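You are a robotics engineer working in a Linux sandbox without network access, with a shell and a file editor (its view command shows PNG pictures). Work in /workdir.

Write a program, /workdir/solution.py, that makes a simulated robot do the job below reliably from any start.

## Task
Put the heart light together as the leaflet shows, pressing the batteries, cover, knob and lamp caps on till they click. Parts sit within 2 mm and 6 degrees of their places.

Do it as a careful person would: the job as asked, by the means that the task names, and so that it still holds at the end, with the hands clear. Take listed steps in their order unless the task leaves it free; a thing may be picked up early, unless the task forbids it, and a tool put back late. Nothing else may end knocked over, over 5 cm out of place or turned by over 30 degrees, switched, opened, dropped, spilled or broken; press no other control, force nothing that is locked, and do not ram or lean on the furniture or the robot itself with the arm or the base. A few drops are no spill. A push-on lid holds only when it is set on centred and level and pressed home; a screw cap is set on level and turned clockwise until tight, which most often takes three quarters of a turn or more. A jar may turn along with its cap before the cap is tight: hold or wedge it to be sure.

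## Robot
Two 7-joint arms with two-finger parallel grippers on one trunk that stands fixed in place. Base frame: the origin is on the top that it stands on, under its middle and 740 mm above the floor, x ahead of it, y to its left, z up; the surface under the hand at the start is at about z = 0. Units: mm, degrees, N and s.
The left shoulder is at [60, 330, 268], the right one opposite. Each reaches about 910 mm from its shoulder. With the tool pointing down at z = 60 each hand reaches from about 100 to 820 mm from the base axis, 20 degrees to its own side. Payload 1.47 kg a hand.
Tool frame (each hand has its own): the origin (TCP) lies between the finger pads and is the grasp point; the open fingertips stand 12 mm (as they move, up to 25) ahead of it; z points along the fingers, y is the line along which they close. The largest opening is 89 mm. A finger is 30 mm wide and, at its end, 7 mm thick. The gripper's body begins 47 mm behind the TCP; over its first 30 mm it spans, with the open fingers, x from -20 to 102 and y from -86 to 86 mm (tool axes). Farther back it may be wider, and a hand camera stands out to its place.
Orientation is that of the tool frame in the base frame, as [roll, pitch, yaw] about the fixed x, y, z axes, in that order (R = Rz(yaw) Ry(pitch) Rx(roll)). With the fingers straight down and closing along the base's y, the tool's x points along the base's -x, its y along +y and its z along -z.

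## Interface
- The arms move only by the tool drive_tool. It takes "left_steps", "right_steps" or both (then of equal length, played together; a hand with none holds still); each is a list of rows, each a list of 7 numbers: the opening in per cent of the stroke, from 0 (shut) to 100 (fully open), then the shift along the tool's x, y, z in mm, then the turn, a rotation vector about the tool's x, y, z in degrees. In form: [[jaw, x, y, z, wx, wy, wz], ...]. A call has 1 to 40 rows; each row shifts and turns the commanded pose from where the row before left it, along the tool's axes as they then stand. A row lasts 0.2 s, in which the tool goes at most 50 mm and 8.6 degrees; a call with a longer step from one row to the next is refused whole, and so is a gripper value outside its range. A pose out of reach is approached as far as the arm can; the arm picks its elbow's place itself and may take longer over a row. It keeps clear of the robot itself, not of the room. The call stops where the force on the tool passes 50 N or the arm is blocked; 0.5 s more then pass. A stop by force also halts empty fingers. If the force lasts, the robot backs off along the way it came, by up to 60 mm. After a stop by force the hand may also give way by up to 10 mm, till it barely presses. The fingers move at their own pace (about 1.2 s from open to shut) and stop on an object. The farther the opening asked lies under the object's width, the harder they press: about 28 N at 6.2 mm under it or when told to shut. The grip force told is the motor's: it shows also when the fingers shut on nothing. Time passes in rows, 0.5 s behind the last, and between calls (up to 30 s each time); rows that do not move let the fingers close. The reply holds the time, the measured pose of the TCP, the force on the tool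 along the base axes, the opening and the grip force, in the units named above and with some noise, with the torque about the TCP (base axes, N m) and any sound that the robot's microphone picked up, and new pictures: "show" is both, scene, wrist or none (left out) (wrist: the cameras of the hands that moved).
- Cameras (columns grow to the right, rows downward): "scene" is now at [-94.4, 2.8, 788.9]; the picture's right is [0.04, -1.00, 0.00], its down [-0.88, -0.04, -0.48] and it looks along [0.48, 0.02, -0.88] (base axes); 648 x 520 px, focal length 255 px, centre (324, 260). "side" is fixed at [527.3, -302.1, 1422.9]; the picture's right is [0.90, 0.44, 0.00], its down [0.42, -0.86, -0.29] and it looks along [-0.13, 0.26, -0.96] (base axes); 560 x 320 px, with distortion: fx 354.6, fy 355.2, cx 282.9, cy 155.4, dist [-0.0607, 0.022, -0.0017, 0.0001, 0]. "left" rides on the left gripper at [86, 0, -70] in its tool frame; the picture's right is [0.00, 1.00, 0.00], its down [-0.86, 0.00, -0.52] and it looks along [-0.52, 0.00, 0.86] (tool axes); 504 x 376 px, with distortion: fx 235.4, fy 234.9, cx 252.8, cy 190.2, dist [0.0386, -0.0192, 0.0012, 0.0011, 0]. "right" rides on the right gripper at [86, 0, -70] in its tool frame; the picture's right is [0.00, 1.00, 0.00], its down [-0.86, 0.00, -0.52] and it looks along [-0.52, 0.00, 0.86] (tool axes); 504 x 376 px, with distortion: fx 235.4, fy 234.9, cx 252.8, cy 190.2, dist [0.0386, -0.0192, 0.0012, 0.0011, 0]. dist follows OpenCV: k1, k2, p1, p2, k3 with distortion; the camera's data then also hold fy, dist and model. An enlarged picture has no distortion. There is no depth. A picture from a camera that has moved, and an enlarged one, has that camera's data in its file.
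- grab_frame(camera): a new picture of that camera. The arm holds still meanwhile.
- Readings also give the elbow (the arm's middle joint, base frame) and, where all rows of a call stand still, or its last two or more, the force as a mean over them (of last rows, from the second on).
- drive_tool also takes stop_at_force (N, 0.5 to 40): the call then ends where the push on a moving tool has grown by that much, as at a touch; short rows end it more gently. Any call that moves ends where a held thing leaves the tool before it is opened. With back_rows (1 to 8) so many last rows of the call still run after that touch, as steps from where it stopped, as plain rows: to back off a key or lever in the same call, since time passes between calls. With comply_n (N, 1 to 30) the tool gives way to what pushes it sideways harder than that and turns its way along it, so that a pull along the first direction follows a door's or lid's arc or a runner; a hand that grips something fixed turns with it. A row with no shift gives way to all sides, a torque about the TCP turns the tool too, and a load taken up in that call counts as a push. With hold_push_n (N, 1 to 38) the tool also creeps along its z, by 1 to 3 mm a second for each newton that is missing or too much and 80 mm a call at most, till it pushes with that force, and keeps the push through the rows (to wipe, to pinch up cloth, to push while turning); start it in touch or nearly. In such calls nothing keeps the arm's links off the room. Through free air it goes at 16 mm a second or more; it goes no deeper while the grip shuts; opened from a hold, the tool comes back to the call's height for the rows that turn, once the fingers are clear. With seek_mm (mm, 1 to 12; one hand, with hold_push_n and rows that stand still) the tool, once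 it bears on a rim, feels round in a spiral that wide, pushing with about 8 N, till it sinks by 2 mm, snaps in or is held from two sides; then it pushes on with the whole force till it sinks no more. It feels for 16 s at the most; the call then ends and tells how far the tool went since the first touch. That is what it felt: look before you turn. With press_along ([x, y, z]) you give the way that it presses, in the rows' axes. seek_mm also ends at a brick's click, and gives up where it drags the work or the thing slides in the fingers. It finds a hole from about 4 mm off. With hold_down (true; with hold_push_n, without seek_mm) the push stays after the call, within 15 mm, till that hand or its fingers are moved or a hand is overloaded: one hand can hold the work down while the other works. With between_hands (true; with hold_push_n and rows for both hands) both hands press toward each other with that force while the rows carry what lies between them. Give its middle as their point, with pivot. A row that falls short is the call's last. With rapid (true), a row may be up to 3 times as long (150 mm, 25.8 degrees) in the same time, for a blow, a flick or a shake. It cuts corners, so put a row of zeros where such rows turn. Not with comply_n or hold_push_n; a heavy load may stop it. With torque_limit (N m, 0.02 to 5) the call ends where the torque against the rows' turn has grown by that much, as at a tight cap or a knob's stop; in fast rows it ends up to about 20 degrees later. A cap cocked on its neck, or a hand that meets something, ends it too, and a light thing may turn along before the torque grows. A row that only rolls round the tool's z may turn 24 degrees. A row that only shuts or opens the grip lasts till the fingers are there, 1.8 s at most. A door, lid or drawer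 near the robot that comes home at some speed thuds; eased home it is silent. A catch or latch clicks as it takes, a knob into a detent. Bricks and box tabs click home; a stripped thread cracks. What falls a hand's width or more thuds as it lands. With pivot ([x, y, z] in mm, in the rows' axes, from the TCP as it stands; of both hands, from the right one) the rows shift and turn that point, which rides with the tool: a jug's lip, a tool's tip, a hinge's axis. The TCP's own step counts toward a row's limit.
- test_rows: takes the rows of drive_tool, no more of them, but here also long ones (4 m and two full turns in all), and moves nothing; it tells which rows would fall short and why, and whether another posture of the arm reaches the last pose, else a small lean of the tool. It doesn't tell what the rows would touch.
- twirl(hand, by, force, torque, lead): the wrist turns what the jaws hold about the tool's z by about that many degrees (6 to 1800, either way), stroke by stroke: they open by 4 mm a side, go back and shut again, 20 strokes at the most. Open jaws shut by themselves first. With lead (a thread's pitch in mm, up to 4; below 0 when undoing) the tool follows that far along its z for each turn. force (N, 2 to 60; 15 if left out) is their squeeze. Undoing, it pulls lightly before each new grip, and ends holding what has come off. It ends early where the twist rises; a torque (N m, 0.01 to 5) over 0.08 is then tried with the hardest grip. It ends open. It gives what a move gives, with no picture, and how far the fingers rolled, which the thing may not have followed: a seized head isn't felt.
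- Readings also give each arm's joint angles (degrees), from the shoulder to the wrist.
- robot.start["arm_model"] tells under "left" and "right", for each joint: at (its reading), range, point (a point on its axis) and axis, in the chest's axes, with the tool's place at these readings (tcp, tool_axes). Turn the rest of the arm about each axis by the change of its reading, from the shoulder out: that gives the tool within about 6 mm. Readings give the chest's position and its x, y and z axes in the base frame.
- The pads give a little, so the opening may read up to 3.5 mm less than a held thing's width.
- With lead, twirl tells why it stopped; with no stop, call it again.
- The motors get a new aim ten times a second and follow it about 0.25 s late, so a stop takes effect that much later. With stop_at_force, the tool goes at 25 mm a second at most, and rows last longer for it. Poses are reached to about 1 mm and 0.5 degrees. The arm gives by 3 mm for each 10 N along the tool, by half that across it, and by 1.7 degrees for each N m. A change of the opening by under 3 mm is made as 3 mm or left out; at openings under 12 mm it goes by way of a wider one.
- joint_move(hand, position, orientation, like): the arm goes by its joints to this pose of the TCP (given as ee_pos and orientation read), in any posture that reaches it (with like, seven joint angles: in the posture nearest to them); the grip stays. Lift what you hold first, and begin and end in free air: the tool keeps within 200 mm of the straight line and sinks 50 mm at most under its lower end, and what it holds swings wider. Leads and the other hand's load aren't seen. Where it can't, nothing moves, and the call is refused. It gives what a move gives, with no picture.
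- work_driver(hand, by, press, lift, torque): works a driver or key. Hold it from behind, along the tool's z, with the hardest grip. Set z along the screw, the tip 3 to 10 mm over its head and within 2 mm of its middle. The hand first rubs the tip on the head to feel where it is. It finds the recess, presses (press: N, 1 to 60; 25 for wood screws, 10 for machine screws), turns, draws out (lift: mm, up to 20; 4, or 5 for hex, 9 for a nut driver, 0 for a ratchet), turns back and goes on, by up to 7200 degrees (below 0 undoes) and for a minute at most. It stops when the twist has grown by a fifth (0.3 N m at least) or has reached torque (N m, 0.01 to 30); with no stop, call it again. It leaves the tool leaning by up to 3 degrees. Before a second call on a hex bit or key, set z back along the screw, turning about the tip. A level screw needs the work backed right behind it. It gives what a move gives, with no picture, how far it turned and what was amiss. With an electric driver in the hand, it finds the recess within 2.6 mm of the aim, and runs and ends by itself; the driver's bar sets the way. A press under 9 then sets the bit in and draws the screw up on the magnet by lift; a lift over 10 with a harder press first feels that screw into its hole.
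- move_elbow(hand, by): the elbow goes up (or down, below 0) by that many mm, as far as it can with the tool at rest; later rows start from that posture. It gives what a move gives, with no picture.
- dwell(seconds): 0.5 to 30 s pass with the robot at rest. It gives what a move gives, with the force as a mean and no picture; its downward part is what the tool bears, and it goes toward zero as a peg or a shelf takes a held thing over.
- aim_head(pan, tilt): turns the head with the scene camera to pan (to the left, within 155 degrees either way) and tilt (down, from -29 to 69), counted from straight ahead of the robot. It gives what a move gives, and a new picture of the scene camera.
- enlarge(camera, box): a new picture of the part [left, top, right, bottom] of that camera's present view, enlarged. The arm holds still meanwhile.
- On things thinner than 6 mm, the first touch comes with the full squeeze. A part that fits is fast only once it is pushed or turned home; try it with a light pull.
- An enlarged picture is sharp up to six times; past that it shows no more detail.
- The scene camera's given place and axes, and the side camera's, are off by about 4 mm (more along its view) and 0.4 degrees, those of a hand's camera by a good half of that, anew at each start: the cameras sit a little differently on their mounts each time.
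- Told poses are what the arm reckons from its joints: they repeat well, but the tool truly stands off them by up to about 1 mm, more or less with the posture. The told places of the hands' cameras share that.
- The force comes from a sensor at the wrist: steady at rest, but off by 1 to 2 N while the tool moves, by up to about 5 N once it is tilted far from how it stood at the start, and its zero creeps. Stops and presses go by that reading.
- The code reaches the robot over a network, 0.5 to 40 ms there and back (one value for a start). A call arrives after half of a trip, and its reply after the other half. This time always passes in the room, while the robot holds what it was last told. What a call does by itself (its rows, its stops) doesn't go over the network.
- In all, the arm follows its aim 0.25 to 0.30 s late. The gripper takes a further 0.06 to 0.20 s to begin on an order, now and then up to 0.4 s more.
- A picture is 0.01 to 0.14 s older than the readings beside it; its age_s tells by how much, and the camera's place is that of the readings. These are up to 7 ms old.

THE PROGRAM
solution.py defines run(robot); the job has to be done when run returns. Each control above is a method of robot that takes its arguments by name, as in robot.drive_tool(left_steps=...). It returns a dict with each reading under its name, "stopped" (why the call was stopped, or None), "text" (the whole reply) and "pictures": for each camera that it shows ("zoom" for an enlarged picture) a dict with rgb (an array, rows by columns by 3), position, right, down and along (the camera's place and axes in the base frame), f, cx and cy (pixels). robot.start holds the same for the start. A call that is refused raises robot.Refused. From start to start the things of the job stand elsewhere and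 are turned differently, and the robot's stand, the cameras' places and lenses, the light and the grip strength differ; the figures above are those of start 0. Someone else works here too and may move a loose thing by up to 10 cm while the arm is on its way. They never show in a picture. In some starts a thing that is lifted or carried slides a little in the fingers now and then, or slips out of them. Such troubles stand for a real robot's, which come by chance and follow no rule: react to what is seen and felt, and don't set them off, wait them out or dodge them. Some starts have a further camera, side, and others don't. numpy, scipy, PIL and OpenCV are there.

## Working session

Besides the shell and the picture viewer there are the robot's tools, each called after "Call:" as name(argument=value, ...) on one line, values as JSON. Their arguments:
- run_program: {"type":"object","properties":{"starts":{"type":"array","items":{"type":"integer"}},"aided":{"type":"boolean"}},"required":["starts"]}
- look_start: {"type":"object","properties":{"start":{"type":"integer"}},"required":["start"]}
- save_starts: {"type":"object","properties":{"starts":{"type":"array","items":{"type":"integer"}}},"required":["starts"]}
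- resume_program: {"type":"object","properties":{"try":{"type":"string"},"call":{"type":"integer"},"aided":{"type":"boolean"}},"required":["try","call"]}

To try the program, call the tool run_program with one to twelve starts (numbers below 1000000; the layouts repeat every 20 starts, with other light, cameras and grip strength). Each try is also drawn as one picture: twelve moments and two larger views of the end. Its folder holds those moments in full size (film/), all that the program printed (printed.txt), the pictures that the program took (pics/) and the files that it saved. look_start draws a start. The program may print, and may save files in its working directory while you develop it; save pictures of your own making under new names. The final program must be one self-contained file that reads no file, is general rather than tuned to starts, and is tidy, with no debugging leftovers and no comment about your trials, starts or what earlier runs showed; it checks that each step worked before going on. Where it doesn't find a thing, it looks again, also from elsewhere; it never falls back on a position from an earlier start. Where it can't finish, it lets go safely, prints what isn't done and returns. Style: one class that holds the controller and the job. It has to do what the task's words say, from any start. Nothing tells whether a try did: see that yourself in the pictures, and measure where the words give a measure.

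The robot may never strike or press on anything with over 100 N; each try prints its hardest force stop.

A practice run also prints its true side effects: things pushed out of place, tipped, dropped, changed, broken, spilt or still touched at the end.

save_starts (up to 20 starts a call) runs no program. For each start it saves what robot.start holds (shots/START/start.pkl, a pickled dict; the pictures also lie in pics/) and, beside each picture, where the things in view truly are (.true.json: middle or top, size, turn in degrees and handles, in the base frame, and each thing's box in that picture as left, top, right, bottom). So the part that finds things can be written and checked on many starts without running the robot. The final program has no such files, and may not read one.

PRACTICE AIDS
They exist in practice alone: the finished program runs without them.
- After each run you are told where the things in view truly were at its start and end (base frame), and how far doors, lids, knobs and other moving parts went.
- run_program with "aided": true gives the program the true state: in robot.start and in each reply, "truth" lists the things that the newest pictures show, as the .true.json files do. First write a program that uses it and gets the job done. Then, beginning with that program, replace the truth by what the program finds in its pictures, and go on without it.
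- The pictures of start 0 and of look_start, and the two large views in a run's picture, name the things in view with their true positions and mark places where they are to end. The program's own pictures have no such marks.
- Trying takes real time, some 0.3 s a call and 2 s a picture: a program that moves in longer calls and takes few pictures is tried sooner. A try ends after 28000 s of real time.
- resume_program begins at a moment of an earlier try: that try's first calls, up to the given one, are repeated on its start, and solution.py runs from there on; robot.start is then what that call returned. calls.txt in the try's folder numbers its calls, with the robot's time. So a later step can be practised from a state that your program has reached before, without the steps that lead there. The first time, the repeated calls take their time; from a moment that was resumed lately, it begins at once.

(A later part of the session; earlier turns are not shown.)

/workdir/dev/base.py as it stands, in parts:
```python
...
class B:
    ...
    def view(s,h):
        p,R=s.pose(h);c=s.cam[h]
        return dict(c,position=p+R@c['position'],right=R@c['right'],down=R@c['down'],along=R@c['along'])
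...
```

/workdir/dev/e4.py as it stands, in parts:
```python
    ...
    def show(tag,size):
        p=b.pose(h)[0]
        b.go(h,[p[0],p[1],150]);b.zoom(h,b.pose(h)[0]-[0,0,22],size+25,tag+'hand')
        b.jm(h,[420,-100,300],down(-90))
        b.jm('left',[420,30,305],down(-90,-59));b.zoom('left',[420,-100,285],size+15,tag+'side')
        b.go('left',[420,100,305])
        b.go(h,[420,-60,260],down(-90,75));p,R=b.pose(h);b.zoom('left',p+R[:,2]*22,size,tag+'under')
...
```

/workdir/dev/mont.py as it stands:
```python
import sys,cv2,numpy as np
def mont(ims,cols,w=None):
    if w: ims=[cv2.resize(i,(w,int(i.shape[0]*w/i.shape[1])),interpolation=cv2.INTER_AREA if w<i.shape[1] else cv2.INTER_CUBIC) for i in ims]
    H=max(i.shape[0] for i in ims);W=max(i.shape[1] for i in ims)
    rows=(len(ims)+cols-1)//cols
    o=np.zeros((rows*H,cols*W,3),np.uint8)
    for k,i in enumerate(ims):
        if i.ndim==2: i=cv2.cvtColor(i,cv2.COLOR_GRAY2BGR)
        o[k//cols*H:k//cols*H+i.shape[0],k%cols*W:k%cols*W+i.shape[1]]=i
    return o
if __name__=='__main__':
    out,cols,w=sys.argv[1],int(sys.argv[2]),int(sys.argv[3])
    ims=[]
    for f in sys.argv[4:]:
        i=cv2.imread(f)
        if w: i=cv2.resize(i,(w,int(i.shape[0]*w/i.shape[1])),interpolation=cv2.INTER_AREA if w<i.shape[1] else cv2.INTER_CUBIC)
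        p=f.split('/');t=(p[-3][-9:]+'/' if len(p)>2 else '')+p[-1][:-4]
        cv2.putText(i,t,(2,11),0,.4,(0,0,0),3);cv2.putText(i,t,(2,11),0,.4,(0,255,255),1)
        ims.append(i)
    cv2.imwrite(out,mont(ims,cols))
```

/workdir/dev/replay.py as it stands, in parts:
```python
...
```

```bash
        spots = pixels(view, carry(pose, lattice((22 * end,), np.linspace(-1.8, 1.8, 9), np.linspace(-1.8, 1.8, 9))))
        if facing > 0.2 and not any(covered(spots, pixels(view, body), 0).any() for body in view.screens):
            red, _, blue = colours_at(view, spots[None])[0].T
            votes += end * facing * (min(np.mean(blue > 0.62 * red), 0.3) - 0.15)
    return votes


# ---------------------------------------------------------------- the controller and the job

class HeartLight:
    """Works with one hand at a time while the other is parked. A move that goes wrong raises RuntimeError."""

    def __init__(self, robot):
        self.robot = robot
        self.reading = robot.start
        self.hand = 'left'
        self.aims = {hand: self.tool(hand) for hand in SIDES}
        self.openings = dict.fromkeys(SIDES, FULL_OPENING)
        self.cameras = {name: self.camera_data(name) for name in ('scene', *SIDES)}
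        self.ground = np.full(MAP_SHAPE, MAT_TOP, np.float32)
        self.board = self.leaflet = self.held = None
        self.loose, self.fitted, self.false_leads, self.bad_grasps = [], [], [], []

    # ------------------------------------------------------------ the job

    def assemble(self):
        try:
            self.survey()
            for name, seat in STEPS:
                self.do_step(name, seat)
            print('The heart light is put together.')
        except (RuntimeError, self.robot.Refused) as trouble:
            print(f'Stopped: {trouble}. Not fitted:', ', '.join(name for name, _ in STEPS[len(self.fitted):]))
        for last_move in (self.let_go, self.park):
            try:
                last_move()
            except (RuntimeError, self.robot.Refused) as trouble:
                print(f'The hand is not cleared away: {trouble}.')

    def do_step(self, name, seat):
        self.bad_grasps = []
        for _ in range(12):
            try:
                self.pick(self.find(name, seat), seat)
                if self.set_in(seat):
                    self.fitted.append((name, seat))
                    return
                self.set_aside()
            except (RuntimeError, self.robot.Refused) as trouble:
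                print(f'{name}: {trouble}; looking again.')
                self.let_go()
                self.look_round()
        raise RuntimeError(f'the {name} could not be fitted')

    def survey(self):
        for self.hand in SIDES:
            self.unfold()
        view = self.look('scene', lattice((50, 600), (-600, 600), (0,)))
        self.leaflet = spot_leaflet(view)
        view.screens = self.screens('scene')
        self.board = self.find_board(view).pose
        self.scan_table()
        for hand in ('right', 'left'):
            self.use(hand)
            self.calibrate()

    def find(self, name, seat):
        """The loose part of that kind nearest to the seat; if none is known, looks from one place after another."""
        target = self.board @ frame(seat)
        for _ in self.search(name):
            parts = [part for part in self.loose if part.name == name and self.doubt(part) < 2]
            if parts:
                return min(parts, key=lambda part: (self.doubt(part), distance(part.pose, target)))
        self.false_leads = []
        raise RuntimeError('it is nowhere to be seen')

    def doubt(self, part):
        return sum(lead.name == part.name and distance(lead.pose, part.pose) < 20 for lead in self.false_leads)

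    def search(self, name):
        """Yields at once, and then after each new look."""
        yield
        for hand in sorted(SIDES, key=lambda other: other != self.hand):
            self.use(hand)
            places = [lookout(hand, *place, 210) for place in ((0, 310), (50, 320), (10, 480), (-50, 310))]
            for tool in places + self.board_lookouts():
                if self.try_travel([self.above_all(tool)]):
                    self.take_stock(self.look(hand), name)
                    yield
        self.park()
        self.scan_table()
        yield

    def pick(self, part, seat):
        """Measures a part from two sides, takes it and lifts it."""
        views = [self.first_look(part, seat)]
        for _ in range(4):
            self.measure_part(part, views)
            grasp = self.choose_grasp(part, seat)
            ready = backed(grasp.tool, 40)
            self.openings[self.hand] = grasp.opening
            if len(views) > 1 and distance(ready, self.aim) < 12 and twist(ready, self.aim) < 20:
                break
            self.travel(ready)
            views.append(self.look_at(part.name, part.pose))
        self.bad_grasps.append(grasp)
        if not (self.feel([backed(grasp.tool, 26)], 6, 5) and self.feel([grasp.tool], 5, 2.5)):
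            if distance(self.tool(), grasp.tool) > 2:
                raise RuntimeError('the fingers met something on their way down')
        self.grip(grasp.width - 3.5 if KINDS[part.name].form == 'heart' else 0)
        if abs(self.reading[self.hand + '_gripper_width'] - grasp.width) > 2.5:
            self.grip(grasp.opening)
            raise RuntimeError('the fingers did not close on it')
        self.held = Record(name=part.name, grip=inv(self.tool()) @ part.pose, width=grasp.width)
        self.forget(part)
        self.move([raised(self.aim, 25)], 10)
        self.move([self.above_all(self.aim)])

    def first_look(self, part, seat):
        """Takes stock round a part, from beside the way that the hand will come, and returns a close view of it."""
        grasp = self.choose_grasp(part, seat, roughly=True)
        self.openings[self.hand] = grasp.opening
        over = backed(grasp.tool, 130 if KINDS[part.name].form == 'heart' else 75)
        aside = [frame(shift) @ spin(angle) for shift, angle in
                 (((0, 0, 0), 55), ((0, 0, 0), -55), ((0, 65, 0), 0), ((0, -65, 0), 0), ((45, 0, 0), 0))]
        tools = [self.above_all(over @ step) for step in aside]
        if not self.try_travel(sorted(tools[:2], key=lambda tool: posture(self.hand, tool).strain) + tools[2:] + [over]):
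            raise RuntimeError('the hand cannot get over it')
        self.take_stock(self.look(self.hand), part.name)
        for other in self.loose:
            if other.name == part.name and 4 < distance(other.pose, part.pose) < 20:
                part.pose = other.pose
        self.forget(part)
        self.loose.append(part)
        return self.look_at(part.name, part.pose)

    def set_in(self, seat):
        """Fits the held part and checks it; returns False if it first has to be taken another way."""
        name, kind = self.held.name, KINDS[self.held.name]
        for nudge in ((0, 0), (0, 0), (1, 0), (-1, 0), (0, 1), (0, -1)):
            goal = self.line_up(seat)
            if goal is None:
                return False
            goal = goal @ frame((*nudge, 0))
            if self.feel([raised(goal, kind.entry + 4)], 5, 5):
                self.feel([raised(goal, kind.release - 6)], 9, 1)
            if self.tool()[2, 3] - goal[2, 3] < kind.caught:
                break
            self.move([self.above_all(goal)], 10)
        else:
            return False
        clicked = self.heard_click()
        part = self.release()
        if kind.form == 'heart':
            self.bed_heart(part, seat)
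        elif not clicked:
            self.press_home(name, seat)
        self.forget(part)
        return True

    def line_up(self, seat):
        """Measures the board and the held part right above the seat; returns the hand's pose for it, if there is one."""
        for arrived in (False, True, True, True):
            goals = self.seat_poses(self.hand, self.held, seat, self.heights())
            near = [goal for goal in goals
                    if norm(goal[:2, 3] - self.aim[:2, 3]) < 8 and twist(goal, self.aim) < 9]
            if arrived and near:
                return near[0]
            if not any(self.try_travel([self.above_all(goal)], [goal]) for goal in goals[:8]):
                return None
            self.measure_board()
            self.measure_held()
        return None

    def press_home(self, name, seat):
        """Presses on a part's top with the shut fingertips till it clicks."""
        kind = KINDS[name]
        upright = pointing_down(bearing(self.aim[:3, 0]))
        goal = frame(carry(self.board, seat) + (kind.top + fingertip(0)) * UP, upright)
        self.move([raised(goal, kind.caught + 3)], 10)
        self.grip(0)
        clicked = False
        for force in (26, 40):
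            self.feel([raised(goal, -0.6 * force)], force, 1)
            clicked = self.heard_click()
            if clicked or not -3 < self.tool()[2, 3] - goal[2, 3] < kind.caught:
                break
        self.move([raised(goal, 15)], 10)
        if not clicked:
            raise RuntimeError('it did not click')

    def bed_heart(self, part, seat):
        """Checks that a heart lies flat round the lamps, and presses it down where it doesn't."""
        spots = [(side * x, y, 0) for x, y in ((17.9, -57.8), (83, 27), (62.5, 68.7)) for side in (1, -1)]
        for _ in range(5):
            self.travel(raised(self.aim, 150 - self.aim[2, 3]))
            self.measure_part(part, [self.measure_board()])
            faults = carry(part.pose, spots) - carry(self.board @ frame(seat), spots)
            if norm(faults[:, :2], axis=1).max() > 4:
                break
            if faults[:, 2].max() < 1.5:
                return
            goal = raised(frame(carry(self.board @ frame(seat), spots[faults[:, 2].argmax()])), fingertip(0))
            goal[:3, :3] = pointing_down(bearing(goal[:3, 3] - SHOULDERS[self.hand]) - 90 * SIDES[self.hand])
            self.openings[self.hand] = 0
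            self.travel(self.above_all(goal))
            self.feel([raised(goal, -5)], 10, 2)
        raise RuntimeError('it does not lie flat round the lamps')

    def set_aside(self):
        """Stands the held part on free ground, as upright as the hand can get it."""
        self.measure_held()
        goals = self.resting_poses()
        goal = next((goal for goal in goals[:40] if self.try_travel([self.above_all(goal)], [goal])), None)
        if goal is None:
            raise RuntimeError('there is no place to put it down')
        if self.feel([raised(goal, 6)], 5, 5):
            self.feel([raised(goal, -3)], 3, 1)
        self.release()

    def release(self):
        part = Record(name=self.held.name, pose=settled(self.held.name, self.tool() @ self.held.grip))
        self.loose.append(part)
        opening, self.held = self.held.width + 8, None
        self.grip(opening)
        self.move([backed(self.aim, 20)], 7)
        return part

    def let_go(self):
        """Puts down whatever is still held, and lifts the hand clear."""
        self.move([self.above_all(self.aim)], 10)
        if self.held:
            self.set_aside()

    def look_round(self):
        self.try_travel([raised(self.aim, height - self.aim[2, 3]) for height in (190, 140)])
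        self.take_stock(self.look(self.hand), STEPS[len(self.fitted)][0])

    # ------------------------------------------------------------ planning

    def choose_grasp(self, part, seat, roughly=False):
        """The cheapest grasp that is clear and in reach; that hand is put to work.

        A grasp that can't take the part straight to its seat costs more, as the part has to be taken again.
        """
        heights, skins, postures, queue, refused = self.heights(part), {}, {}, [], []
        for grasp, hand in product(grasps_of(part), SIDES):
            key = (hand, grasp.centred.tobytes())
            if key not in postures:
                postures[key] = posture(hand, backed(grasp.centred, 20))
                postures[key].strain += 2 * (hand != self.hand) + 0.02 * twist(grasp.tool, self.aims[hand])
                postures[key].strain += 10 * sum(distance(bad.centred, grasp.centred) < 6 and twist(bad.tool, grasp.tool) < 35
                                                 for bad in self.bad_grasps if bad.hand == hand)
            if postures[key].possible:
                detour = 40 + 0.8 * grasp.lean if grasp.lean else 0
                queue.append((grasp.cost + postures[key].strain + detour, len(queue), hand, grasp, bool(detour)))
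        heapq.heapify(queue)
        while queue and len(refused) < 60:
            cost, number, hand, grasp, final = heapq.heappop(queue)
            if grasp.opening not in skins:
                skins[grasp.opening] = hand_points(grasp.opening, grasp.width)
            if clearance(heights, raised(grasp.tool, 35 * roughly), skins[grasp.opening]) < 0.5:
                continue
            if not final:
                load = Record(name=part.name, grip=inv(grasp.tool) @ part.pose, width=grasp.width)
                goals = self.seat_poses(hand, load, seat, heights)
                cost += min(posture(hand, goals[0]).strain, 30) if goals else 40
                heapq.heappush(queue, (cost, number, hand, grasp, True))
            elif not any(hand == other and grasp.centred is centred for other, centred in refused):
                self.use(hand)
                if self.can_follow(self.route(backed(grasp.tool, 40)) + [grasp.tool]):
                    return Record(**vars(grasp), hand=hand)
                refused.append((hand, grasp.centred))
        self.false_leads.append(part)
        raise RuntimeError('neither hand can get at it')

    def seat_poses(self, hand, load, seat, heights):
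        """The poses of the hand that put its load on the seat, the easiest first."""
        kind, skin = KINDS[load.name], hand_points(load.width, load.width + 10)
        target = self.board @ frame(seat)
        angles = (0, 180) if kind.form == 'cover' else (0,)
        if kind.form == 'round':
            angles = np.arange(0, 360, 20) + bearing(self.aims[hand][:3, 0]) - bearing((target @ inv(load.grip))[:3, 0])
        goals = [target @ spin(angle) @ inv(load.grip) for angle in angles]
        stances = [(posture(hand, goal), goal) for goal in goals
                   if tilt(goal) > 165 and clearance(heights, raised(goal, kind.release), skin) > 0]
        return [goal for stance, goal in sorted(stances, key=lambda pair: pair[0].strain) if stance.possible]

    def resting_poses(self):
        """The poses of the hand that put its load down where both hands reach, the best first."""
        kind, heights = KINDS[self.held.name], self.heights()
        uneven = cv2.morphologyEx(heights, cv2.MORPH_GRADIENT, disc(1)) > 0
        room = distance_transform_edt(~uneven & (heights <= MAT_TOP))
        spots = lattice(range(170, 520, 10), range(-300, 301, 10), (0,))
        spots[:, 2] = heights[map_cells(spots)]
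        stretch = np.max([abs(norm(spots[:, :2] - shoulder[:2], axis=1) - 450) for shoulder in SHOULDERS.values()], 0)
        merit = np.minimum(room[map_cells(spots)], 130 if kind.form == 'heart' else 60)
        spot = spots[np.argmax(merit - 0.3 * np.maximum(stretch - 120, 0) - 0.02 * norm(spots - self.aim[:3, 3], axis=1))]
        load, skin = np.vstack(bodies_of(self.held.name, self.held.grip)), hand_points(self.held.width + 8)
        choices = []
        for heading, pitch in product(range(0, 360, 20), range(-50, 36, 5)):
            goal = frame(axes=pointing_down(heading, pitch))
            goal[:3, 3] = spot - carry(goal, self.held.grip[:3, 3])
            goal = raised(goal, -clearance(heights, goal, load))
            drop = max(1 - clearance(heights, goal, skin), 0)
            stance, part = posture(self.hand, goal), goal @ self.held.grip
            fault = tilt(part)
            if fault > 30:
                fault = 60 + abs(fault - 90) + 0.2 * abs(angle_between(-part[:3, 2], spot - SHOULDERS[self.hand]) - 60)
            if stance.possible and drop < 10:
                choices.append((fault + 3 * drop + stance.strain, raised(goal, drop)))
        return [goal for _, goal in sorted(choices, key=lambda choice: choice[0])]

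    def board_bodies(self):
        fitted = [body for name, seat in self.fitted for body in bodies_of(name, frame(seat))]
        return [carry(self.board, body) for body in [SLAB] + BULBS + HOLDER + SHAFT + fitted]

    def heights(self, without=None):
        """A map of how high everything on the table stands."""
        bodies = self.board_bodies()
        bodies += [body for part in self.loose if part is not without for body in bodies_of(part.name, part.pose)]
        bodies += [carry(self.leaflet, lattice((z / 1.9 - 15, 170), (-225, 225), (z,))) for z in range(10, 290, 10)]
        things = np.zeros(MAP_SHAPE, np.float32)
        for body in sorted(bodies, key=lambda body: body[:, 2].max()):
            draw(things, MAP_CORNER, [body], body[:, 2].max())
        return np.maximum(self.ground, cv2.dilate(things, disc(2)))

    def lifts(self, tools):
        """How far each pose must be raised for the hand and its load to pass well over everything."""
        heights = cv2.dilate(np.maximum(self.heights(), 36), np.ones((37, 37), np.uint8))
        load = bodies_of(self.held.name, self.held.grip) if self.held else []
        points = np.vstack([hand_points(self.held.width if self.held else self.openings[self.hand])] + load)
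        return [max(10 - clearance(heights, tool, points), 0) for tool in tools]

    def above_all(self, tool):
        return raised(tool, self.lifts([tool])[0])

    def route(self, goal):
        """Poses that lead to goal over the table's things, round the robot's columns and not past the wrist's stop."""
        pivot = self.held.grip[:3, 3] if self.held else np.zeros(3)
        start, end = (np.r_[carry(tool, pivot), stance.lean, stance.heading]
                      for tool in (self.aim, goal) for stance in [posture(self.hand, tool)])
        count = int(max(norm((end - start)[:3]) / 32, norm((end - start)[3:]) / 7.5)) + 2
        tools = [frame(state[:3], turn(state[3:6]) @ pointing_down(state[6])) @ frame(-pivot)
                 for state in np.linspace(start, end, count)]
        for column in COLUMNS:
            back, room = (247, 280) if np.allclose(column, SHOULDERS[self.hand][:2]) else (0, 200)
            away = np.array([backed(tool, back)[:2, 3] - column for tool in tools])
            gaps = norm(away, axis=1)
            shortfalls = np.maximum(np.linspace(min(gaps[0], room), min(gaps[-1], room), count) - gaps, 0)
            tools = [frame((*push, 0)) @ tool for tool, push in zip(tools, unit(away) * shortfalls[:, None])]
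        return [raised(tool, lift) for tool, lift in zip(tools, maximum_filter1d(self.lifts(tools), 3))] + [goal]

    # ------------------------------------------------------------ seeing

    def camera_data(self, name):
        picture = self.robot.start['pictures'].get(name) or self.robot.grab_frame(camera=name)['pictures'][name]
        pose = frame(picture['position'], axes_from(unit(np.array(picture['along'])), 1e3 * np.array(picture['right'])))
        return Record(mount=inv(self.tool(name)) @ pose if name in SIDES else pose, f=picture['f'],
                      centre=np.array([picture['cx'], picture['cy']]), size=np.array(picture['rgb'].shape[1::-1]))

    def look(self, name, points=None):
        """An undistorted view from that camera, enlarged on the points if there are any."""
        camera = self.cameras[name]
        pose = self.tool(name) @ camera.mount if name in SIDES else camera.mount
        middle = half = camera.size / 2
        if points is not None:
            spots = pixels(Record(pose=pose, f=camera.f, centre=camera.centre), points)
            half = half * np.clip(max(np.ptp(spots, axis=0) / camera.size), 1 / 6, 1)
            middle = np.clip((spots.min(0) + spots.max(0)) / 2, half, camera.size - half)
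        box = [round(edge) for edge in np.r_[middle - half, middle + half]]
        picture = self.robot.enlarge(camera=name, box=box)['pictures']['zoom']
        return Record(camera=name, rgb=np.float32(picture['rgb']), pose=pose, f=picture['f'],
                      centre=np.array([picture['cx'], picture['cy']]) - 0.5, screens=self.screens(name))

    def look_at(self, name, pose):
        radius = norm(np.vstack(KINDS[name].bodies), axis=1).max() + 10
        return self.look(self.hand, pose[:3, 3] + radius * unit(lattice(*[(-1, 0, 1)] * 3)))

    def screens(self, camera):
        """The bodies that block a camera's view: the leaflet, and a hand's own fingers."""
        if camera == 'scene':
            return [] if self.leaflet is None else [carry(self.leaflet, LEAFLET)]
        return [carry(self.tool(camera), body) for body in finger_bodies(self.reading[camera + '_gripper_width'])]

    def scan_table(self):
        for side in (1, -1):
            self.take_stock(self.look('scene', lattice((50, 560), (-60 * side, 620 * side), (0,))), 'red heart', 'silver heart')

    def take_stock(self, view, *wanted):
        """Enters what a wide view shows into the map and the list of loose parts; hearts only if they are wanted."""
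        for name in wanted:
            if KINDS[name].form == 'heart' and name not in dict(self.fitted):
                found = spot_heart(view, name, (19,) if view.camera == 'scene' else (19, 8, 40))
                if found.score > 0.45:
                    self.loose = [part for part in self.loose if part.name != name] + [Record(name=name, pose=found.pose)]
        top = top_view(view, MAT_TOP)
        self.mask_known_things(top)
        self.map_ground(top)
        found = list(spot_small_parts(top))
        for part in found:
            foot = KINDS[part.name].foot
            place = seen_at_height(view, part.pose[:3, 3], BOARD_TOP + foot)
            if np.any(abs(carry(inv(self.board), place)[:2]) > SLAB.max(0)[:2]):
                place = seen_at_height(view, place, min(self.ground[map_cells(place)], MAT_TOP) + foot)
            part.pose[:3, 3] = place
        in_view = np.zeros(MAP_SHAPE, np.uint8)
        in_view[top.window] = top.seen
        in_view = cv2.erode(in_view, disc(20))
        self.loose = found + [part for part in self.loose if KINDS[part.name].form == 'heart' or not (
            in_view[map_cells(part.pose[:3, 3])] or any(distance(part.pose, new.pose) < 18 for new in found))]

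    def mask_known_things(self, top):
        """Takes the leaflet, the robot, the hearts and the board's fittings out of a top view's colours."""
        blind = [carry(self.leaflet, LEAFLET * (1, 1, 0.4))] + [lathe([(66, 0), (52, 90)], column) for column in COLUMNS]
        top.seen &= ~hidden_by(top, blind + (self.board_bodies() if top.view.camera == 'scene' else []), 3)
        known = [(name, self.board @ frame(seat)) for name, seat in self.fitted]
        known += [(part.name, part.pose) for part in self.loose if KINDS[part.name].form == 'heart']
        for colour in top.masks:
            shades = ('white', 'black') if colour == 'grey' else (colour,)
            bodies = [body for name, pose in known if KINDS[name].colour in shades for body in bodies_of(name, pose)]
            if colour == 'grey':
                bodies += [carry(self.board, body) for body in BULBS + HOLDER + SHAFT]
            top.masks[colour] &= top.seen & ~hidden_by(top, bodies, 2)

    def map_ground(self, top):
        """Notes where the bare table, the mats and the cloths are; small gaps take the nearest height."""
        masks = top.masks
        cloth = opened(closed(masks['red'] | masks['orange'] | masks['yellow'], 4), 24)
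        mat = opened(masks['mat'] | masks['navy'], 4)
        heights = np.where(cloth, CLOTH_TOP, MAT_TOP * mat)
        gaps, nearest = distance_transform_edt(~(cloth | mat | opened(masks['table'], 2)), return_indices=True)
        self.ground[top.window] = np.where(top.seen & (gaps < 30), heights[tuple(nearest)], self.ground[top.window])

    def forget(self, part):
        self.loose = [other for other in self.loose if other.name != part.name or distance(other.pose, part.pose) > 10]

    def board_outlines(self):
        names = dict(self.fitted)
        white = (HOLDER if 'cover' not in names else []) + (SHAFT if 'knob' not in names else [])
        white += BULBS if 'red heart' not in names else []
        outlines = [feature('navy', [SLAB])] + ([feature('white', white)] if white else [])
        return outlines + [feature(KINDS[name].colour, bodies_of(name, frame(seat)))
                           for name, seat in self.fitted if name in ('cover', 'knob', 'yellow cap')]

    def find_board(self, view):
        rim = [SLAB * 1.12]
        poses = search_shape(top_view(view, BOARD_TOP), 'navy', [SLAB], rim, range(0, 180, 5), 2)
        guesses = [raised(pose, -BOARD_TOP) @ spin(angle) for pose in poses for angle in range(0, 360, 90)]
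        found = best_of(fit([view], self.board_outlines(), guess, (9, 9, 0.3, 0.1, 0.1, 9), (9, 6, 4, 2, 1.5))
                        for guess in guesses)
        if found.score < 0.25:
            raise RuntimeError('the lamp board is not to be seen')
        return found

    def measure_board(self):
        """Measures the board anew, looking wider if it has been moved; returns the hand camera's view."""
        view = self.look(self.hand)
        load = bodies_of(self.held.name, self.tool() @ self.held.grip) if self.held else []
        screened = Record(**{**vars(view), 'screens': view.screens + load})
        found = fit([screened], self.board_outlines(), self.board, (4, 4, 0.05, 0.02, 0.02, 2))
        if found.score < 0.35:
            self.park()
            found = self.find_board(self.look('scene', lattice((100, 600), (-350, 350), (0,))))
        self.board = found.pose
        return view

    def board_lookouts(self):
        middle = self.board[:3, 3] + 150 * UP
        arm = bearing(middle - SHOULDERS[self.hand])
        return [frame(middle, pointing_down(arm + SIDES[self.hand] * wrist)) @ frame((25, 0, 0)) for wrist in (100, -15, -130)]

    def calibrate(self):
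        """Finds how the camera truly sits on the working hand, from views of the board from three sides."""
        sightings = []
        for tool in self.board_lookouts():
            if self.try_travel([self.above_all(tool)]):
                view = self.look(self.hand)
                found = fit([view], self.board_outlines(), self.find_board(view).pose, (6, 6, 6, 1, 1, 2), (5, 3, 2, 1, 0.7))
                sightings.append((view.pose, found))
        if len(sightings) < 2:
            raise RuntimeError('the hand cannot get over the board')

        def corrected(change):
            return frame(change[:3], turn(change[3:6])), self.board @ frame(change[6:9], turn(change[9:]))

        def faults(change):
            trim, board = corrected(change)
            off = [misses(seen.edges, eye @ inv(eye @ trim) @ board) * seen.edges.trust / seen.edges.noise
                   / (1 + (misses(seen.edges, seen.pose) / (2 * seen.edges.noise)) ** 4) for eye, seen in sightings]
            return np.concatenate(off + [3 * change / (3, 3, 3, 0.3, 0.3, 0.3, 30, 30, 0.05, 0.03, 0.03, 10)])

        trim, self.board = corrected(least_squares(faults, np.zeros(12)).x)
        self.cameras[self.hand].mount = self.cameras[self.hand].mount @ trim

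    def measure_part(self, part, views):
        """Sets a loose part's pose from close views."""
        kind = KINDS[part.name]
        rough = fit(views, [kind.outline], part.pose, (6, 6, 3, 2, 2, 8), (7, 4, 2)).pose
        guesses = [frame(rough[:3, 3], axes) for axes in ways_to_lie(part.name)] + [rough]
        found = best_of((fit(views, [kind.outline], guess, (4, 4, 3, 10, 10, 10)) for guess in guesses), 0.9)
        if found.score < 0.4 or fit(views[-1:], [kind.outline], found.pose, [0.3] * 6, (1,)).score < 0.35:
            self.false_leads.append(part)
            self.forget(part)
            raise RuntimeError('it is not where it was seen')
        pose = found.pose
        if kind.form == 'round' and tilt(pose) < 6:
            pose = fit(views, [kind.outline], frame(pose[:3, 3]), (2, 2, 2, 0.01, 0.01, 0.01), (1, 0.6)).pose
            pose = frame(pose[:3, 3])
        if kind.form == 'battery' and nub_ahead(views, pose) < 0:
            pose = pose @ spin(180)
        part.pose = settled(part.name, pose)
        return found

    def measure_held(self):
        """Checks how the held part lies in the fingers; it can only have slid along the pads."""
        kind, tool = KINDS[self.held.name], self.tool()
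        expected = tool @ self.held.grip
        views = [self.look_at(self.held.name, expected)]
        found = fit(views, [kind.outline], expected, (0.4, 1, 0.2, 0.5, 0.5, 1.5), (2, 1, 0.6), tool[:3, :3])
        slid = best_of(fit(views, [kind.outline], tool @ frame(shift) @ self.held.grip, (5, 1, 5, 1.5, 10, 1.5),
                           (6, 4, 2, 1, 0.6), tool[:3, :3]) for shift in ((0, 0, 0), (5, 0, 0), (-5, 0, 0), (0, 0, 5)))
        if slid.score > found.score + 0.08:
            found = slid
        if found.score > 0.3:
            flip = kind.form == 'battery' and nub_ahead(views, found.pose) < 0
            self.held.grip = inv(tool) @ settled(self.held.name, found.pose @ spin(180 * flip), -tool[:3, 2])
        return found

    # ------------------------------------------------------------ moving

    @property
    def aim(self):
        """The pose that the working hand was last told."""
        return self.aims[self.hand]

    def tool(self, hand=None):
        hand = hand or self.hand
        axes = Rotation.from_euler('xyz', self.reading[hand + '_orientation'], degrees=True).as_matrix()
        return frame(self.reading[hand + '_ee_pos'], axes)

    def heard_click(self):
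        return any(sound in str(self.reading.get('heard')) for sound in ('snap', 'click'))

    def rows(self, poses):
        jaw = min(100 * self.openings[self.hand] / FULL_OPENING, 100)
        steps = [inv(before) @ after for before, after in zip([self.aim] + poses, poses)]
        return {self.hand + '_steps': [np.r_[jaw, step[:3, 3], turn_of(step)].tolist() for step in steps]}

    def can_follow(self, poses):
        every = len(poses) // 36 + 1
        return 'fall short' not in self.robot.test_rows(**self.rows(poses[:-2:every] + poses[-2:]))['text']

    def drive(self, goals, pace, **options):
        """Drives the working hand through these poses by pace a row; tells whether nothing stopped it."""
        poses = []
        for start, goal in zip([self.aim] + goals, goals):
            count = int(max(distance(start, goal) / pace, twist(start, goal) / min(8.4, pace))) + 1
            poses += [between(start, goal, (k + 1) / count) for k in range(count)]
        for first in range(0, len(poses), 40):
            batch = poses[first:first + 40]
            self.reading = self.robot.drive_tool(**self.rows(batch), **options)
            self.track_aim(batch[-1])
            self.check_load()
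            if self.reading['stopped']:
                return False
        return True

    def track_aim(self, told):
        """The rows add up in the robot, which doesn't tell their sum: it is estimated from where the hand comes to rest."""
        tool = self.tool()
        lost = self.reading['stopped'] or distance(tool, told) > 1.3 or twist(tool, told) > 0.9
        self.aims[self.hand] = tool if lost else between(told, tool, 0.3)

    def check_load(self):
        width, force = (self.reading[self.hand + key] for key in ('_gripper_width', '_grasp_force'))
        if self.held and (width < self.held.width - 4 or force < 3):
            self.held = None
            raise RuntimeError('it slipped out of the fingers')

    def move(self, goals, pace=40):
        arrived = self.drive(goals, pace)
        if arrived and (distance(self.aim, goals[-1]) > 2 or twist(self.aim, goals[-1]) > 1.5):
            arrived = self.drive(goals[-1:], pace) and distance(self.aim, goals[-1]) < 5
        if not arrived:
            raise RuntimeError('the arm was stopped on its way')

    def feel(self, goals, force, pace):
        """Moves till the push on the hand has grown by force; tells whether the way was free."""
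        return self.drive(goals, pace, stop_at_force=force)

    def grip(self, opening):
        self.openings[self.hand] = opening
        self.reading = self.robot.drive_tool(**self.rows([self.aim] * 3))

    def travel(self, goal):
        self.move(self.route(goal) + [goal])

    def try_travel(self, goals, onward=()):
        """Travels to the first of these poses that the arm can reach and go onward from; tells whether there was one."""
        for goal in goals:
            if posture(self.hand, goal).possible and self.can_follow(self.route(goal) + list(onward)):
                self.travel(goal)
                return True
        return False

    def unfold(self):
        """Lifts the hand away from the leaflet and parks it with the elbow up and the wrist straight."""
        high = self.aim.copy()
        high[0, 3], high[2, 3] = min(high[0, 3], 400), 370
        self.drive([high], 40)
        side, goal = SIDES[self.hand], lookout(self.hand, PARKING[0], 380, 350)
        self.reading = self.robot.joint_move(hand=self.hand, position=goal[:3, 3].tolist(), like=[-PARKING[0], -15, 0, 115, 0, 80, 0],
                                             orientation=[180, 0, side * PARKING[0]])
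        self.aims[self.hand] = self.tool()

    def park(self):
        goal = lookout(self.hand, *PARKING)
        if distance(self.aim, goal) > 160:
            self.travel(goal)

    def use(self, hand):
        if hand != self.hand:
            self.park()
            self.hand = hand


def run(robot):
    HeartLight(robot).assemble()
''')
rep('FULL_OPENING = 88.8\n','FULL_OPENING = 88.8\nPARKING = (40, 360, 230)  # an idle hand\'s swing outward, distance from its shoulder and height\n')
rep('''def draw(image, corner, loops, value, convex=True):
    """Fills the outlines of these points, seen from above, into a map that begins at corner."""
    loops = [np.int32(np.rint(16 * (loop[:, :2] - corner)))[:, ::-1].copy() for loop in loops]
    for group in ([[cv2.convexHull(loop)] for loop in loops] if convex else [loops]):
        cv2.fillPoly(image, group, float(value), shift=4)
    return image
''','''def draw(image, corner, bodies, value):
    """Fills convex bodies, seen from above, into a map that begins at corner."""
    for body in bodies:
        corners = np.int32(np.rint(16 * (body[:, :2] - corner)))[:, ::-1].copy()
        cv2.fillConvexPoly(image, cv2.convexHull(corners), float(value), shift=4)
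    return image
''')
rep('''(850, 1700)
''','''(850, 1700)

# Each small part's patch in a top view: colour, part, radius of its core, least and greatest width and length.
PATCHES = [('red', 'red cap', 6, (14, 28), (16, 30)), ('yellow', 'yellow cap', 6, (14, 28), (16, 30)),
           ('grey', None, 6, (14, 28), (16, 32)), ('orange', 'battery', 3, (6, 16), (30, 54)),
           ('pink', 'cover', 12, (24, 75), (45, 80))]
''')
open('main.py','w').write(s)
w=open('dev/wrap.py').read()
w=w.replace("'look survey calibrate find_board measure_board measure_part measure_held pick choose_grasp set_aside lower insert press mount is_seated nub_seen holds_fast'","'look survey calibrate find_board measure_board measure_part measure_held pick choose_grasp set_aside line_up press_home bed_heart set_in do_step find take_stock'")
w=w.replace("""                r=fn(self,*a,**k)
""","""                try: r=fn(self,*a,**k)
                except RuntimeError as e: log(' !',n,e);raise
""")
w=w.replace("""                if n in('survey',):
                    for p in self.loose: log('     loose',_f(p))
""","""                if n=='take_stock': log('     loose',' '.join('%s(%d,%d)'%(p.name.replace(' cap','').replace(' ','_'),*p.pose[:2,3]) for p in self.loose))
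                if n=='survey': log('     leaflet',_p(self.leaflet))
                if n in('calibrate','measure_board'): log('     board',_p(self.board),'score %.2f'%_last[0].score,self.cameras[self.hand].mount[:3,3] if n=='calibrate' else '')
                if n in('measure_held','pick'): g=self.held.grip;log('     grip',g[:3,3],'z',g[:3,2],'x',g[:3,0])
""")
w=w.replace("_depth=[0]\n","""_last=[None];_fit=fit
def fit(*a,**k):
    _last[0]=_fit(*a,**k);return _last[0]
""")
open('dev/wrap.py','w').write(w)
EOF
cat > dev/replay.py <<'EOF'
"""python3 dev/replay.py RUNDIR : replays recorded calls through the current main.py; load(run) gives the data."""
import sys,pickle,glob,cv2,numpy as np
def rundir(n):
    return n if '/' in str(n) else glob.glob('/workdir/runs/%03d_*'%int(n))[0]
def load(n):
    return pickle.load(open(rundir(n)+'/calls.pkl','rb'))
class End(BaseException): pass
class Replay:
    class Refused(Exception): pass
    def __init__(s,n,upto=10**9): s.start,s.calls=load(n);s.i=0;s.upto=upto
    def __getattr__(s,name):
        def call(**k):
            if s.i>=min(len(s.calls),s.upto): raise End('end of record')
            while name!='test_rows' and s.calls[s.i][0]=='test_rows': s.i+=1
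            n,a,r=s.calls[s.i]
            if name=='test_rows' and n!=name: return dict(text='every row is in reach')
            if n!=name: raise End('diverged at %d: %s vs %s'%(s.i+1,name,n))
            s.i+=1
            if isinstance(r,str): raise s.Refused(r)
            return dict(r,pictures={c:dict(p,rgb=cv2.imdecode(p['rgb'],1)) for c,p in r['pictures'].items()})
        return call
def module(src=None):
    g={'__name__':'sol'}
    exec(compile(src or open('/workdir/main.py').read()+open('/workdir/dev/wrap.py').read(),'/workdir/solution.py','exec'),g);return g
if __name__=='__main__':
    g=module()
    try: g['run'](Replay(sys.argv[1],*map(int,sys.argv[2:])))
    except End as e: print(e)
EOF
cat > dev/x_survey.py <<'EOF'
def _job(robot):
    j=HeartLight(robot);j.survey()
    for name,seat in STEPS[:1]: j.do_step(name,seat)
EOF
dev/mk.sh dev/x_survey.py; wc main.py
```

```text
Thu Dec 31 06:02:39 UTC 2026
 1225  7373 61769 main.py
```

Call:
run_program(starts=[0], aided=true)

```text
start 0: the program ran to its end; ended at 90 s after 53 calls; force stops 0; side effects: none; picture: runs/009_start0/film.png
truly, at the start (base frame, mm): lamp board middle [400.0, 32.0, 21.0], turned -90.0 degrees; red card heart middle [419.0, 285.0, 17.0], turned -90.0 degrees; silver card heart middle [418.0, -225.0, 17.0], turned -90.0 degrees; orange battery middle [436.0, 413.0, 11.0], turned -24.0 degrees; orange battery middle [452.0, 465.0, 11.0], turned -173.0 degrees; pink battery cover middle [345.0, -377.0, 21.0], turned -90.0 degrees; black knob middle [480.0, -365.0, 14.0], turned 37.0 degrees; red lamp cap middle [156.0, 281.0, 10.0], turned 149.0 degrees; red lamp cap middle [271.0, -399.0, 16.0], turned 4.0 degrees; white lamp cap middle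 [305.0, -141.0, 16.0], turned -95.0 degrees; white lamp cap middle [233.0, -328.0, 16.0], turned 159.0 degrees; white lamp cap middle [176.0, 337.0, 10.0], turned 173.0 degrees; yellow lamp cap middle [283.0, -208.0, 16.0], turned 138.0 degrees; yellow lamp cap middle [284.0, 344.0, 16.0], turned 1.0 degrees; yellow lamp cap middle [299.0, -304.0, 16.0], turned -113.0 degrees; silver heart board middle [380.0, -265.0, 7.0], turned -90.0 degrees
truly, at the end (base frame, mm): lamp board middle [400.0, 32.0, 21.0], turned -90.0 degrees; red card heart middle [419.0, 285.0, 17.0], turned -90.0 degrees; silver card heart middle [418.0, -225.0, 17.0], turned -90.0 degrees; orange battery middle [419.0, 32.0, 31.0], turned -90.0 degrees; orange battery middle [452.0, 464.0, 11.0], turned -173.0 degrees; pink battery cover middle [345.0, -377.0, 21.0], turned -90.0 degrees; black knob middle [480.0, -365.0, 14.0], turned 37.0 degrees; red lamp cap middle [156.0, 281.0, 10.0], turned 149.0 degrees; red lamp cap middle [271.0, -399.0, 16.0], turned 4.0 degrees; white lamp cap middle [305.0, -141.0, 16.0], turned -95.0 degrees; white lamp cap middle [233.0, -328.0, 16.0], turned 159.0 degrees; white lamp cap middle [176.0, 337.0, 10.0], turned 173.0 degrees; yellow lamp cap middle [283.0, -208.0, 16.0], turned 138.0 degrees; yellow lamp cap middle [284.0, 344.0, 16.0], turned 1.0 degrees; yellow lamp cap middle [299.0, -304.0, 16.0], turned -113.0 degrees; yellow duster middle [292.0, -578.0, 15.0], its own corners [[386.0, -641.0, 1.0], [359.0, -490.0, 20.0], [194.0, -530.0, 1.0], [269.0, -684.0, 1.0]], 30% lying open
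```

```bash
cd /workdir
cut -c1-250 runs/009_start0/out.txt
```

```text
      #1 2.0 drive l  [401.2, 435.9, 370.0] [-180.0, 0.0, 180.0] F [0.0, -0.1, 0.1] w 88.8 0.0 q [-23, -22, 4, 116, 1, 86, 160] 
      #2 5.9 joint l  [351.7, 574.1, 350.0] [-180.0, 0.1, 40.2] F [0.3, 0.0, 0.2] w 88.8 0.2 q [-38, -18, -1, 115, 0, 83, 0] 
      #3 6.8 drive r  [381.5, -87.1, 369.3] [179.9, 0.1, -179.9] F [-0.2, 0.1, 0.0] w 88.8 0.1 q [46, -14, -7, 108, -1, 85, -141] 
      #4 10.3 joint r  [350.8, -574.5, 350.1] [179.9, 0.2, -39.9] F [-0.1, 0.0, 0.0] w 88.8 0.0 q [-38, -18, -1, 115, 0, 83, 0] 
 * find_board <pose=[-94.4   2.8 788.9] h-87.6 t151.3 n=5> -> <pose=[403.66  39.32  -0.04] h-88.9 t0.0 score=0.98>
 * take_stock <pose=[-94.4   2.8 788.9] h-87.6 t151.3 n=6> red heart silver heart -> None
     loose red(156,283) yellow(282,347) battery(434,418) battery(451,471) red_heart(418,290)
 * take_stock <pose=[-94.4   2.8 788.9] h-87.6 t151.3 n=7> red heart silver heart -> None
     loose yellow(288,-201) yellow(305,-296) white(309,-133) knob(491,-358) cover(354,-370) red(156,283) yellow(282,347) battery(434,418) battery(451,471) red_heart(418,290) silver_heart(423,-216)
      #9 17.8 drive r  [420.5, 19.6, 150.3] [-180.0, -0.1, -53.0] F [-0.1, -0.2, 0.1] w 88.8 0.0 q [-11, 21, 60, 115, -22, 55, 113] 
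 * find_board <pose=[471.82 -48.01 219.55] h-142.9 t149.0 n=10> -> <pose=[399.46  32.65  -1.61] h-89.5 t0.0 score=0.83>
      #12 22.8 drive r  [415.2, 61.7, 150.0] [-179.9, -0.1, 62.1] F [-0.4, 0.0, -0.2] w 88.8 0.1 q [-14, 42, 75, 107, -44, 67, 15] 
 * find_board <pose=[454.76 136.8  219.25] h-27.8 t149.0 n=13> -> <pose=[399.62  31.32  -1.57] h-89.5 t0.1 score=0.87>
      #15 27.8 drive r  [379.6, 40.6, 150.0] [179.8, 0.3, 177.0] F [-0.2, -0.1, 0.0] w 88.8 0.1 q [-23, 58, 92, 115, -60, 79, -87] 
 * find_board <pose=[294.33  44.53 218.65] h87.1 t148.6 n=16> -> <pose=[400.92  32.2   -1.48] h-89.5 t0.0 score=0.87>
 * calibrate  -> None
     board [399.9   32.03  -0.04] h-89.5 t0.0 score 0.95 [ 85.84  -0.24 -71.41]
      #17 35.4 drive r  [336.7, -561.9, 229.8] [-179.8, -0.3, -40.0] F [-0.5, 0.1, 0.0] w 88.8 0.0 q [-139, 57, 119, 133, -47, 85, 41] 
      #19 41.0 drive l  [410.5, 53.4, 149.6] [-180.0, 0.0, 58.3] F [0.1, 0.1, -0.1] w 88.8 0.0 q [-30, 4, 69, 129, -4, 49, 100] 
      #20 41.7 drive l  [412.9, 53.7, 150.9] [-180.0, 0.0, 58.9] F [-0.1, 0.0, -0.1] w 88.8 0.1 q [-30, 4, 69, 128, -5, 49, 101] 
 * find_board <pose=[457.15 127.44 220.7 ] h-31.0 t148.9 n=21> -> <pose=[398.95  35.15   1.79] h-89.6 t0.1 score=0.80>
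      #23 46.7 drive l  [414.0, 11.4, 150.0] [180.0, -0.1, -55.8] F [0.2, 0.0, -0.1] w 88.8 0.1 q [-31, 29, 80, 120, -34, 58, 11] 
 * find_board <pose=[462.44 -59.52 219.95] h-145.7 t149.0 n=24> -> <pose=[402.93  32.25   1.18] h-89.6 t0.1 score=0.65>
      #26 51.7 drive l  [374.8, 28.2, 149.5] [-179.8, 0.2, -171.1] F [0.1, -0.1, 0.1] w 88.8 0.1 q [-40, 52, 97, 127, -55, 73, -86] 
 * find_board <pose=[289.59  14.9  219.  ] h99.0 t148.7 n=27> -> <pose=[398.41  29.62   1.32] h-89.6 t0.1 score=0.78>
 * calibrate  -> None
     board [399.73  32.38  -0.04] h-89.6 t0.1 score 0.95 [ 84.42   2.73 -66.74]
 * survey  -> None
     leaflet [567. 138.   0.] h2.0 t0.0
 * find battery [-0.40, 18.70, 30.60] -> <name=battery pose=[434.78 418.3   11.2 ] h156.8 t0.0>
 * choose_grasp <name=battery pose=[434.78 418.3   11.2 ] h156.8 t0.0> [-0.40, 18.70, 30.60] -> <tool=[434.78 418.3   33.07] h-23.2 t180.0 cost=-8.00 hand=left>
      #30 60.1 drive l  [435.2, 418.1, 109.6] [-179.9, 0.1, 31.9] F [0.1, -0.3, 0.0] w 26.0 0.1 q [-111, 30, 99, 141, -39, 51, 48] 
 * take_stock <pose=[508.47 460.35 176.19] h-58.0 t148.7 n=31> battery -> None
     loose yellow(290,347) yellow(309,447) battery(451,465) yellow(288,-201) yellow(305,-296) white(309,-133) knob(491,-358) cover(354,-370) red(156,283) red_heart(418,290) silver_heart(423,-216)
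 * measure_part <name=battery pose=[434.52 413.38   9.38] h158.2 t4.8> [<pose=[508.47 460.35 176.19] h-58.0 t148.7 n=32>] -> <pose=[434.52 413.38   9.38] h158.2 t8.5 score=0.92>
 * choose_grasp <name=battery pose=[434.52 413.38   9.38] h158.2 t4.8> [-0.40, 18.70, 30.60] -> <tool=[430.8  414.87  32.46] h-21.8 t180.0 cost=5.30 hand=left>
      #34 63.5 drive l  [431.2, 414.7, 72.0] [-180.0, -0.2, -21.9] F [0.2, 0.0, 0.2] w 16.8 0.0 q [-103, 40, 89, 142, -54, 52, 4] 
 * measure_part <name=battery pose=[435.94 413.29  10.41] h-23.8 t0.2> [<pose=[508.47 460.35 176.19] h-58.0 t148.7 n=32>, <pose=[508.29 380.77 139.03] h-111.8 t149.0 n=35>] -> <pose=[435.94 413.29  10.41] h156.2 t5.6 score=0.94>
 * choose_grasp <name=battery pose=[435.94 413.29  10.41] h-23.8 t0.2> [-0.40, 18.70, 30.60] -> <tool=[432.34 414.88  32.29] h-23.8 t179.8 cost=0.50 hand=left>
      #37 64.9 drive l {'stop_at_force': 6} [433.0, 415.2, 58.3] [-179.9, -0.2, -23.6] F [0.0, 0.1, 0.1] w 16.8 0.0 q [-100, 40, 85, 142, -56, 50, 4] 
      #38 67.6 drive l {'stop_at_force': 5} [432.5, 415.0, 31.6] [-180.0, -0.1, -24.1] F [0.1, -0.1, 0.3] w 16.8 0.2 q [-95, 40, 78, 142, -60, 47, 6] 
      #39 69.4 drive l  [432.4, 415.0, 31.6] [-179.9, -0.1, -24.1] F [0.2, 0.0, 0.4] w 10.4 28.0 q [-95, 40, 78, 142, -60, 47, 6] 
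      #40 70.5 drive l  [432.5, 415.1, 56.6] [-179.9, 0.0, -24.1] F [0.3, 0.0, -0.1] w 10.4 27.7 q [-100, 40, 85, 142, -57, 50, 4] 
      #41 71.3 drive l  [432.3, 414.8, 72.3] [-179.9, -0.1, -24.1] F [0.2, 0.0, 0.0] w 10.4 28.0 q [-103, 40, 89, 142, -54, 52, 2] 
 * pick <name=battery pose=[435.94 413.29  10.41] h-23.8 t0.2> [-0.40, 18.70, 30.60] -> None
     grip [ 3.89  0.15 21.2 ] z [ 0. -0. -1.] x [ 1.   -0.01  0.  ]
      #43 74.9 drive l  [418.7, 37.0, 75.4] [180.0, 0.1, -90.0] F [0.1, 0.1, -0.1] w 10.4 28.0 q [-32, 46, 78, 124, -55, 59, -12] 
 * measure_board  -> <pose=[415.97 -47.53 141.99] h-179.9 t148.7 n=44>
     board [399.92  32.16  -0.03] h-89.7 t0.1 score 0.88 
 * measure_held  -> <pose=[418.77  33.07  54.21] h-89.8 t0.6 score=0.95>
     grip [ 3.97 -0.07 21.18] z [ 0.01 -0.   -1.  ] x [ 1.   -0.    0.01]
 * line_up [-0.40, 18.70, 30.60] -> [418.6   36.85  51.69] h-89.8 t179.5
      #46 76.0 drive l {'stop_at_force': 5} [418.7, 36.7, 65.5] [-180.0, -0.8, -89.9] F [0.1, 0.0, 0.1] w 10.4 28.1 q [-32, 47, 76, 125, -57, 57, -11] 
      #47 79.2 drive l {'stop_at_force': 9} [418.7, 36.7, 56.7] [-180.0, -0.8, -89.9] F [0.1, 0.2, 0.8] w 10.4 27.4 q [-31, 47, 75, 125, -58, 56, -11] ['stopped in row 13 (left hand): TOUCH']
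      #48 80.6 drive l  [418.7, 36.7, 56.7] [-180.0, -0.8, -89.9] F [-0.1, 0.0, 0.1] w 19.3 0.1 q [-31, 47, 75, 125, -58, 56, -11] 
      #49 81.7 drive l  [419.1, 36.8, 77.1] [-180.0, -0.8, -89.9] F [-0.2, -0.1, 0.0] w 19.3 0.0 q [-33, 45, 78, 125, -55, 57, -12] 
      #50 82.5 drive l  [419.0, 33.3, 70.3] [-180.0, 0.3, -89.8] F [0.1, 0.0, 0.1] w 19.3 0.1 q [-31, 46, 76, 124, -55, 58, -11] 
      #51 84.0 drive l  [418.7, 32.8, 70.1] [-180.0, 0.2, -89.8] F [-0.1, 0.0, 0.0] w 0.0 22.1 q [-30, 46, 76, 124, -55, 58, -11] 
      #52 89.2 drive l {'stop_at_force': 26} [419.5, 32.2, 60.5] [-180.0, 0.3, -89.7] F [0.9, 1.0, 2.1] w 0.0 21.9 q [-29, 46, 74, 124, -56, 57, -11] ['heard: snap', 'stopped in row 23 (left hand): TOUCH']
      #53 90.1 drive l  [417.4, 33.4, 74.2] [-180.0, -0.3, -89.9] F [0.3, 0.0, -0.2] w 0.0 22.5 q [-31, 45, 77, 125, -55, 57, -12] 
 * press_home battery [-0.40, 18.70, 30.60] -> None
 * set_in [-0.40, 18.70, 30.60] -> True
 * do_step battery [-0.40, 18.70, 30.60] -> None
real 84.88369035720825 cpu 6.903246105999999
```

```bash
cd /workdir && cat > dev/show.py <<'EOF'
"""dev/show.py RUN spec... ; spec: N (picture with best fit), Nt (top view + masks), Nr raw. Uses the run's own solution.py unless CUR=1."""
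import sys,os,io,contextlib,cv2,numpy as np
sys.path.insert(0,'/workdir/dev')
from replay import *
from mont import mont
def collect(run,upto=10**9,cur=False,quiet=True):
    g=module(None if cur else open(rundir(run)+'/solution.py').read())
    D=dict(fits={},tops={},views={},g=g)
    f0=g['fit']
    def fit(views,outlines,*a,**k):
        r=f0(views,outlines,*a,**k)
        for v in views: D['fits'].setdefault(v.n,[]).append((len(views),r.score,outlines,r.pose,v))
        return r
    g['fit']=fit
    t0=g['top_view']
    def tv(view,h):
        t=t0(view,h);D['tops'][view.n]=t;return t
    g['top_view']=tv
    H=g['HeartLight'];l0=H.look
    def look(self,*a,**k):
        v=l0(self,*a,**k);D['views'][v.n]=v;D['job']=self;return v
    H.look=look
    with contextlib.redirect_stdout(io.StringIO() if quiet else sys.stdout):
        try: g['run'](Replay(run,upto))
        except End as e: D['end']=str(e)
        except Exception as e: D['end']=repr(e)
    return D
COL=dict(red=(0,0,255),orange=(0,128,255),yellow=(0,255,255),pink=(255,128,255),grey=(230,230,230),table=(0,110,0),mat=(200,120,0),navy=(110,0,0))
def picture(D,spec):
    n=int(spec.rstrip('tr'));g=D['g']
    if spec.endswith('t'):
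        t=D['tops'][n];a=np.uint8(t.rgb[...,::-1]);m=np.zeros_like(a)
        for c in('table','mat','navy','grey','red','orange','yellow','pink'): m[t.masks[c]]=COL[c]
        xs,ys=np.nonzero(t.seen);w=np.s_[xs.min():xs.max(),ys.min():ys.max()]
        return [a[w][::-1,::-1].copy(),m[w][::-1,::-1].copy()]
    v=D['views'][n];im=cv2.resize(np.uint8(v.rgb[...,::-1]),None,fx=2,fy=2,interpolation=cv2.INTER_CUBIC);txt=spec
    if n in D['fits'] and not spec.endswith('r'):
        k,sc,outs,pose,v=max(D['fits'][n],key=lambda e:e[:2]);txt+=' %.2f'%sc
        for o in outs:
            for u in g['pixels'](v,g['carry'](pose,g['contour'](v,pose,o)[0])): cv2.circle(im,tuple(np.int32((u*2+.5)*16)),28,(0,255,0),-1,cv2.LINE_AA,4)
    cv2.putText(im,txt,(5,40),0,1.4,(0,255,255),3);return [im]
if __name__=='__main__':
    specs=sys.argv[2:]
    D=collect(sys.argv[1],max(int(s.rstrip('tr')) for s in specs),bool(os.environ.get('CUR')))
    ims=[i for s in specs for i in picture(D,s)]
    cols=min(len(ims),int(os.environ.get('C',3)))
    for f in glob.glob('/workdir/v/*.png'): os.remove(f)
    cv2.imwrite('/workdir/v/a.png',mont(ims,cols,int(os.environ.get('W',min(700,1500//cols)))))
EOF
C=4 python3 dev/show.py 9 5t 7t 31t 31r 24 32 35 44 45
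```

```text
(no output)
```

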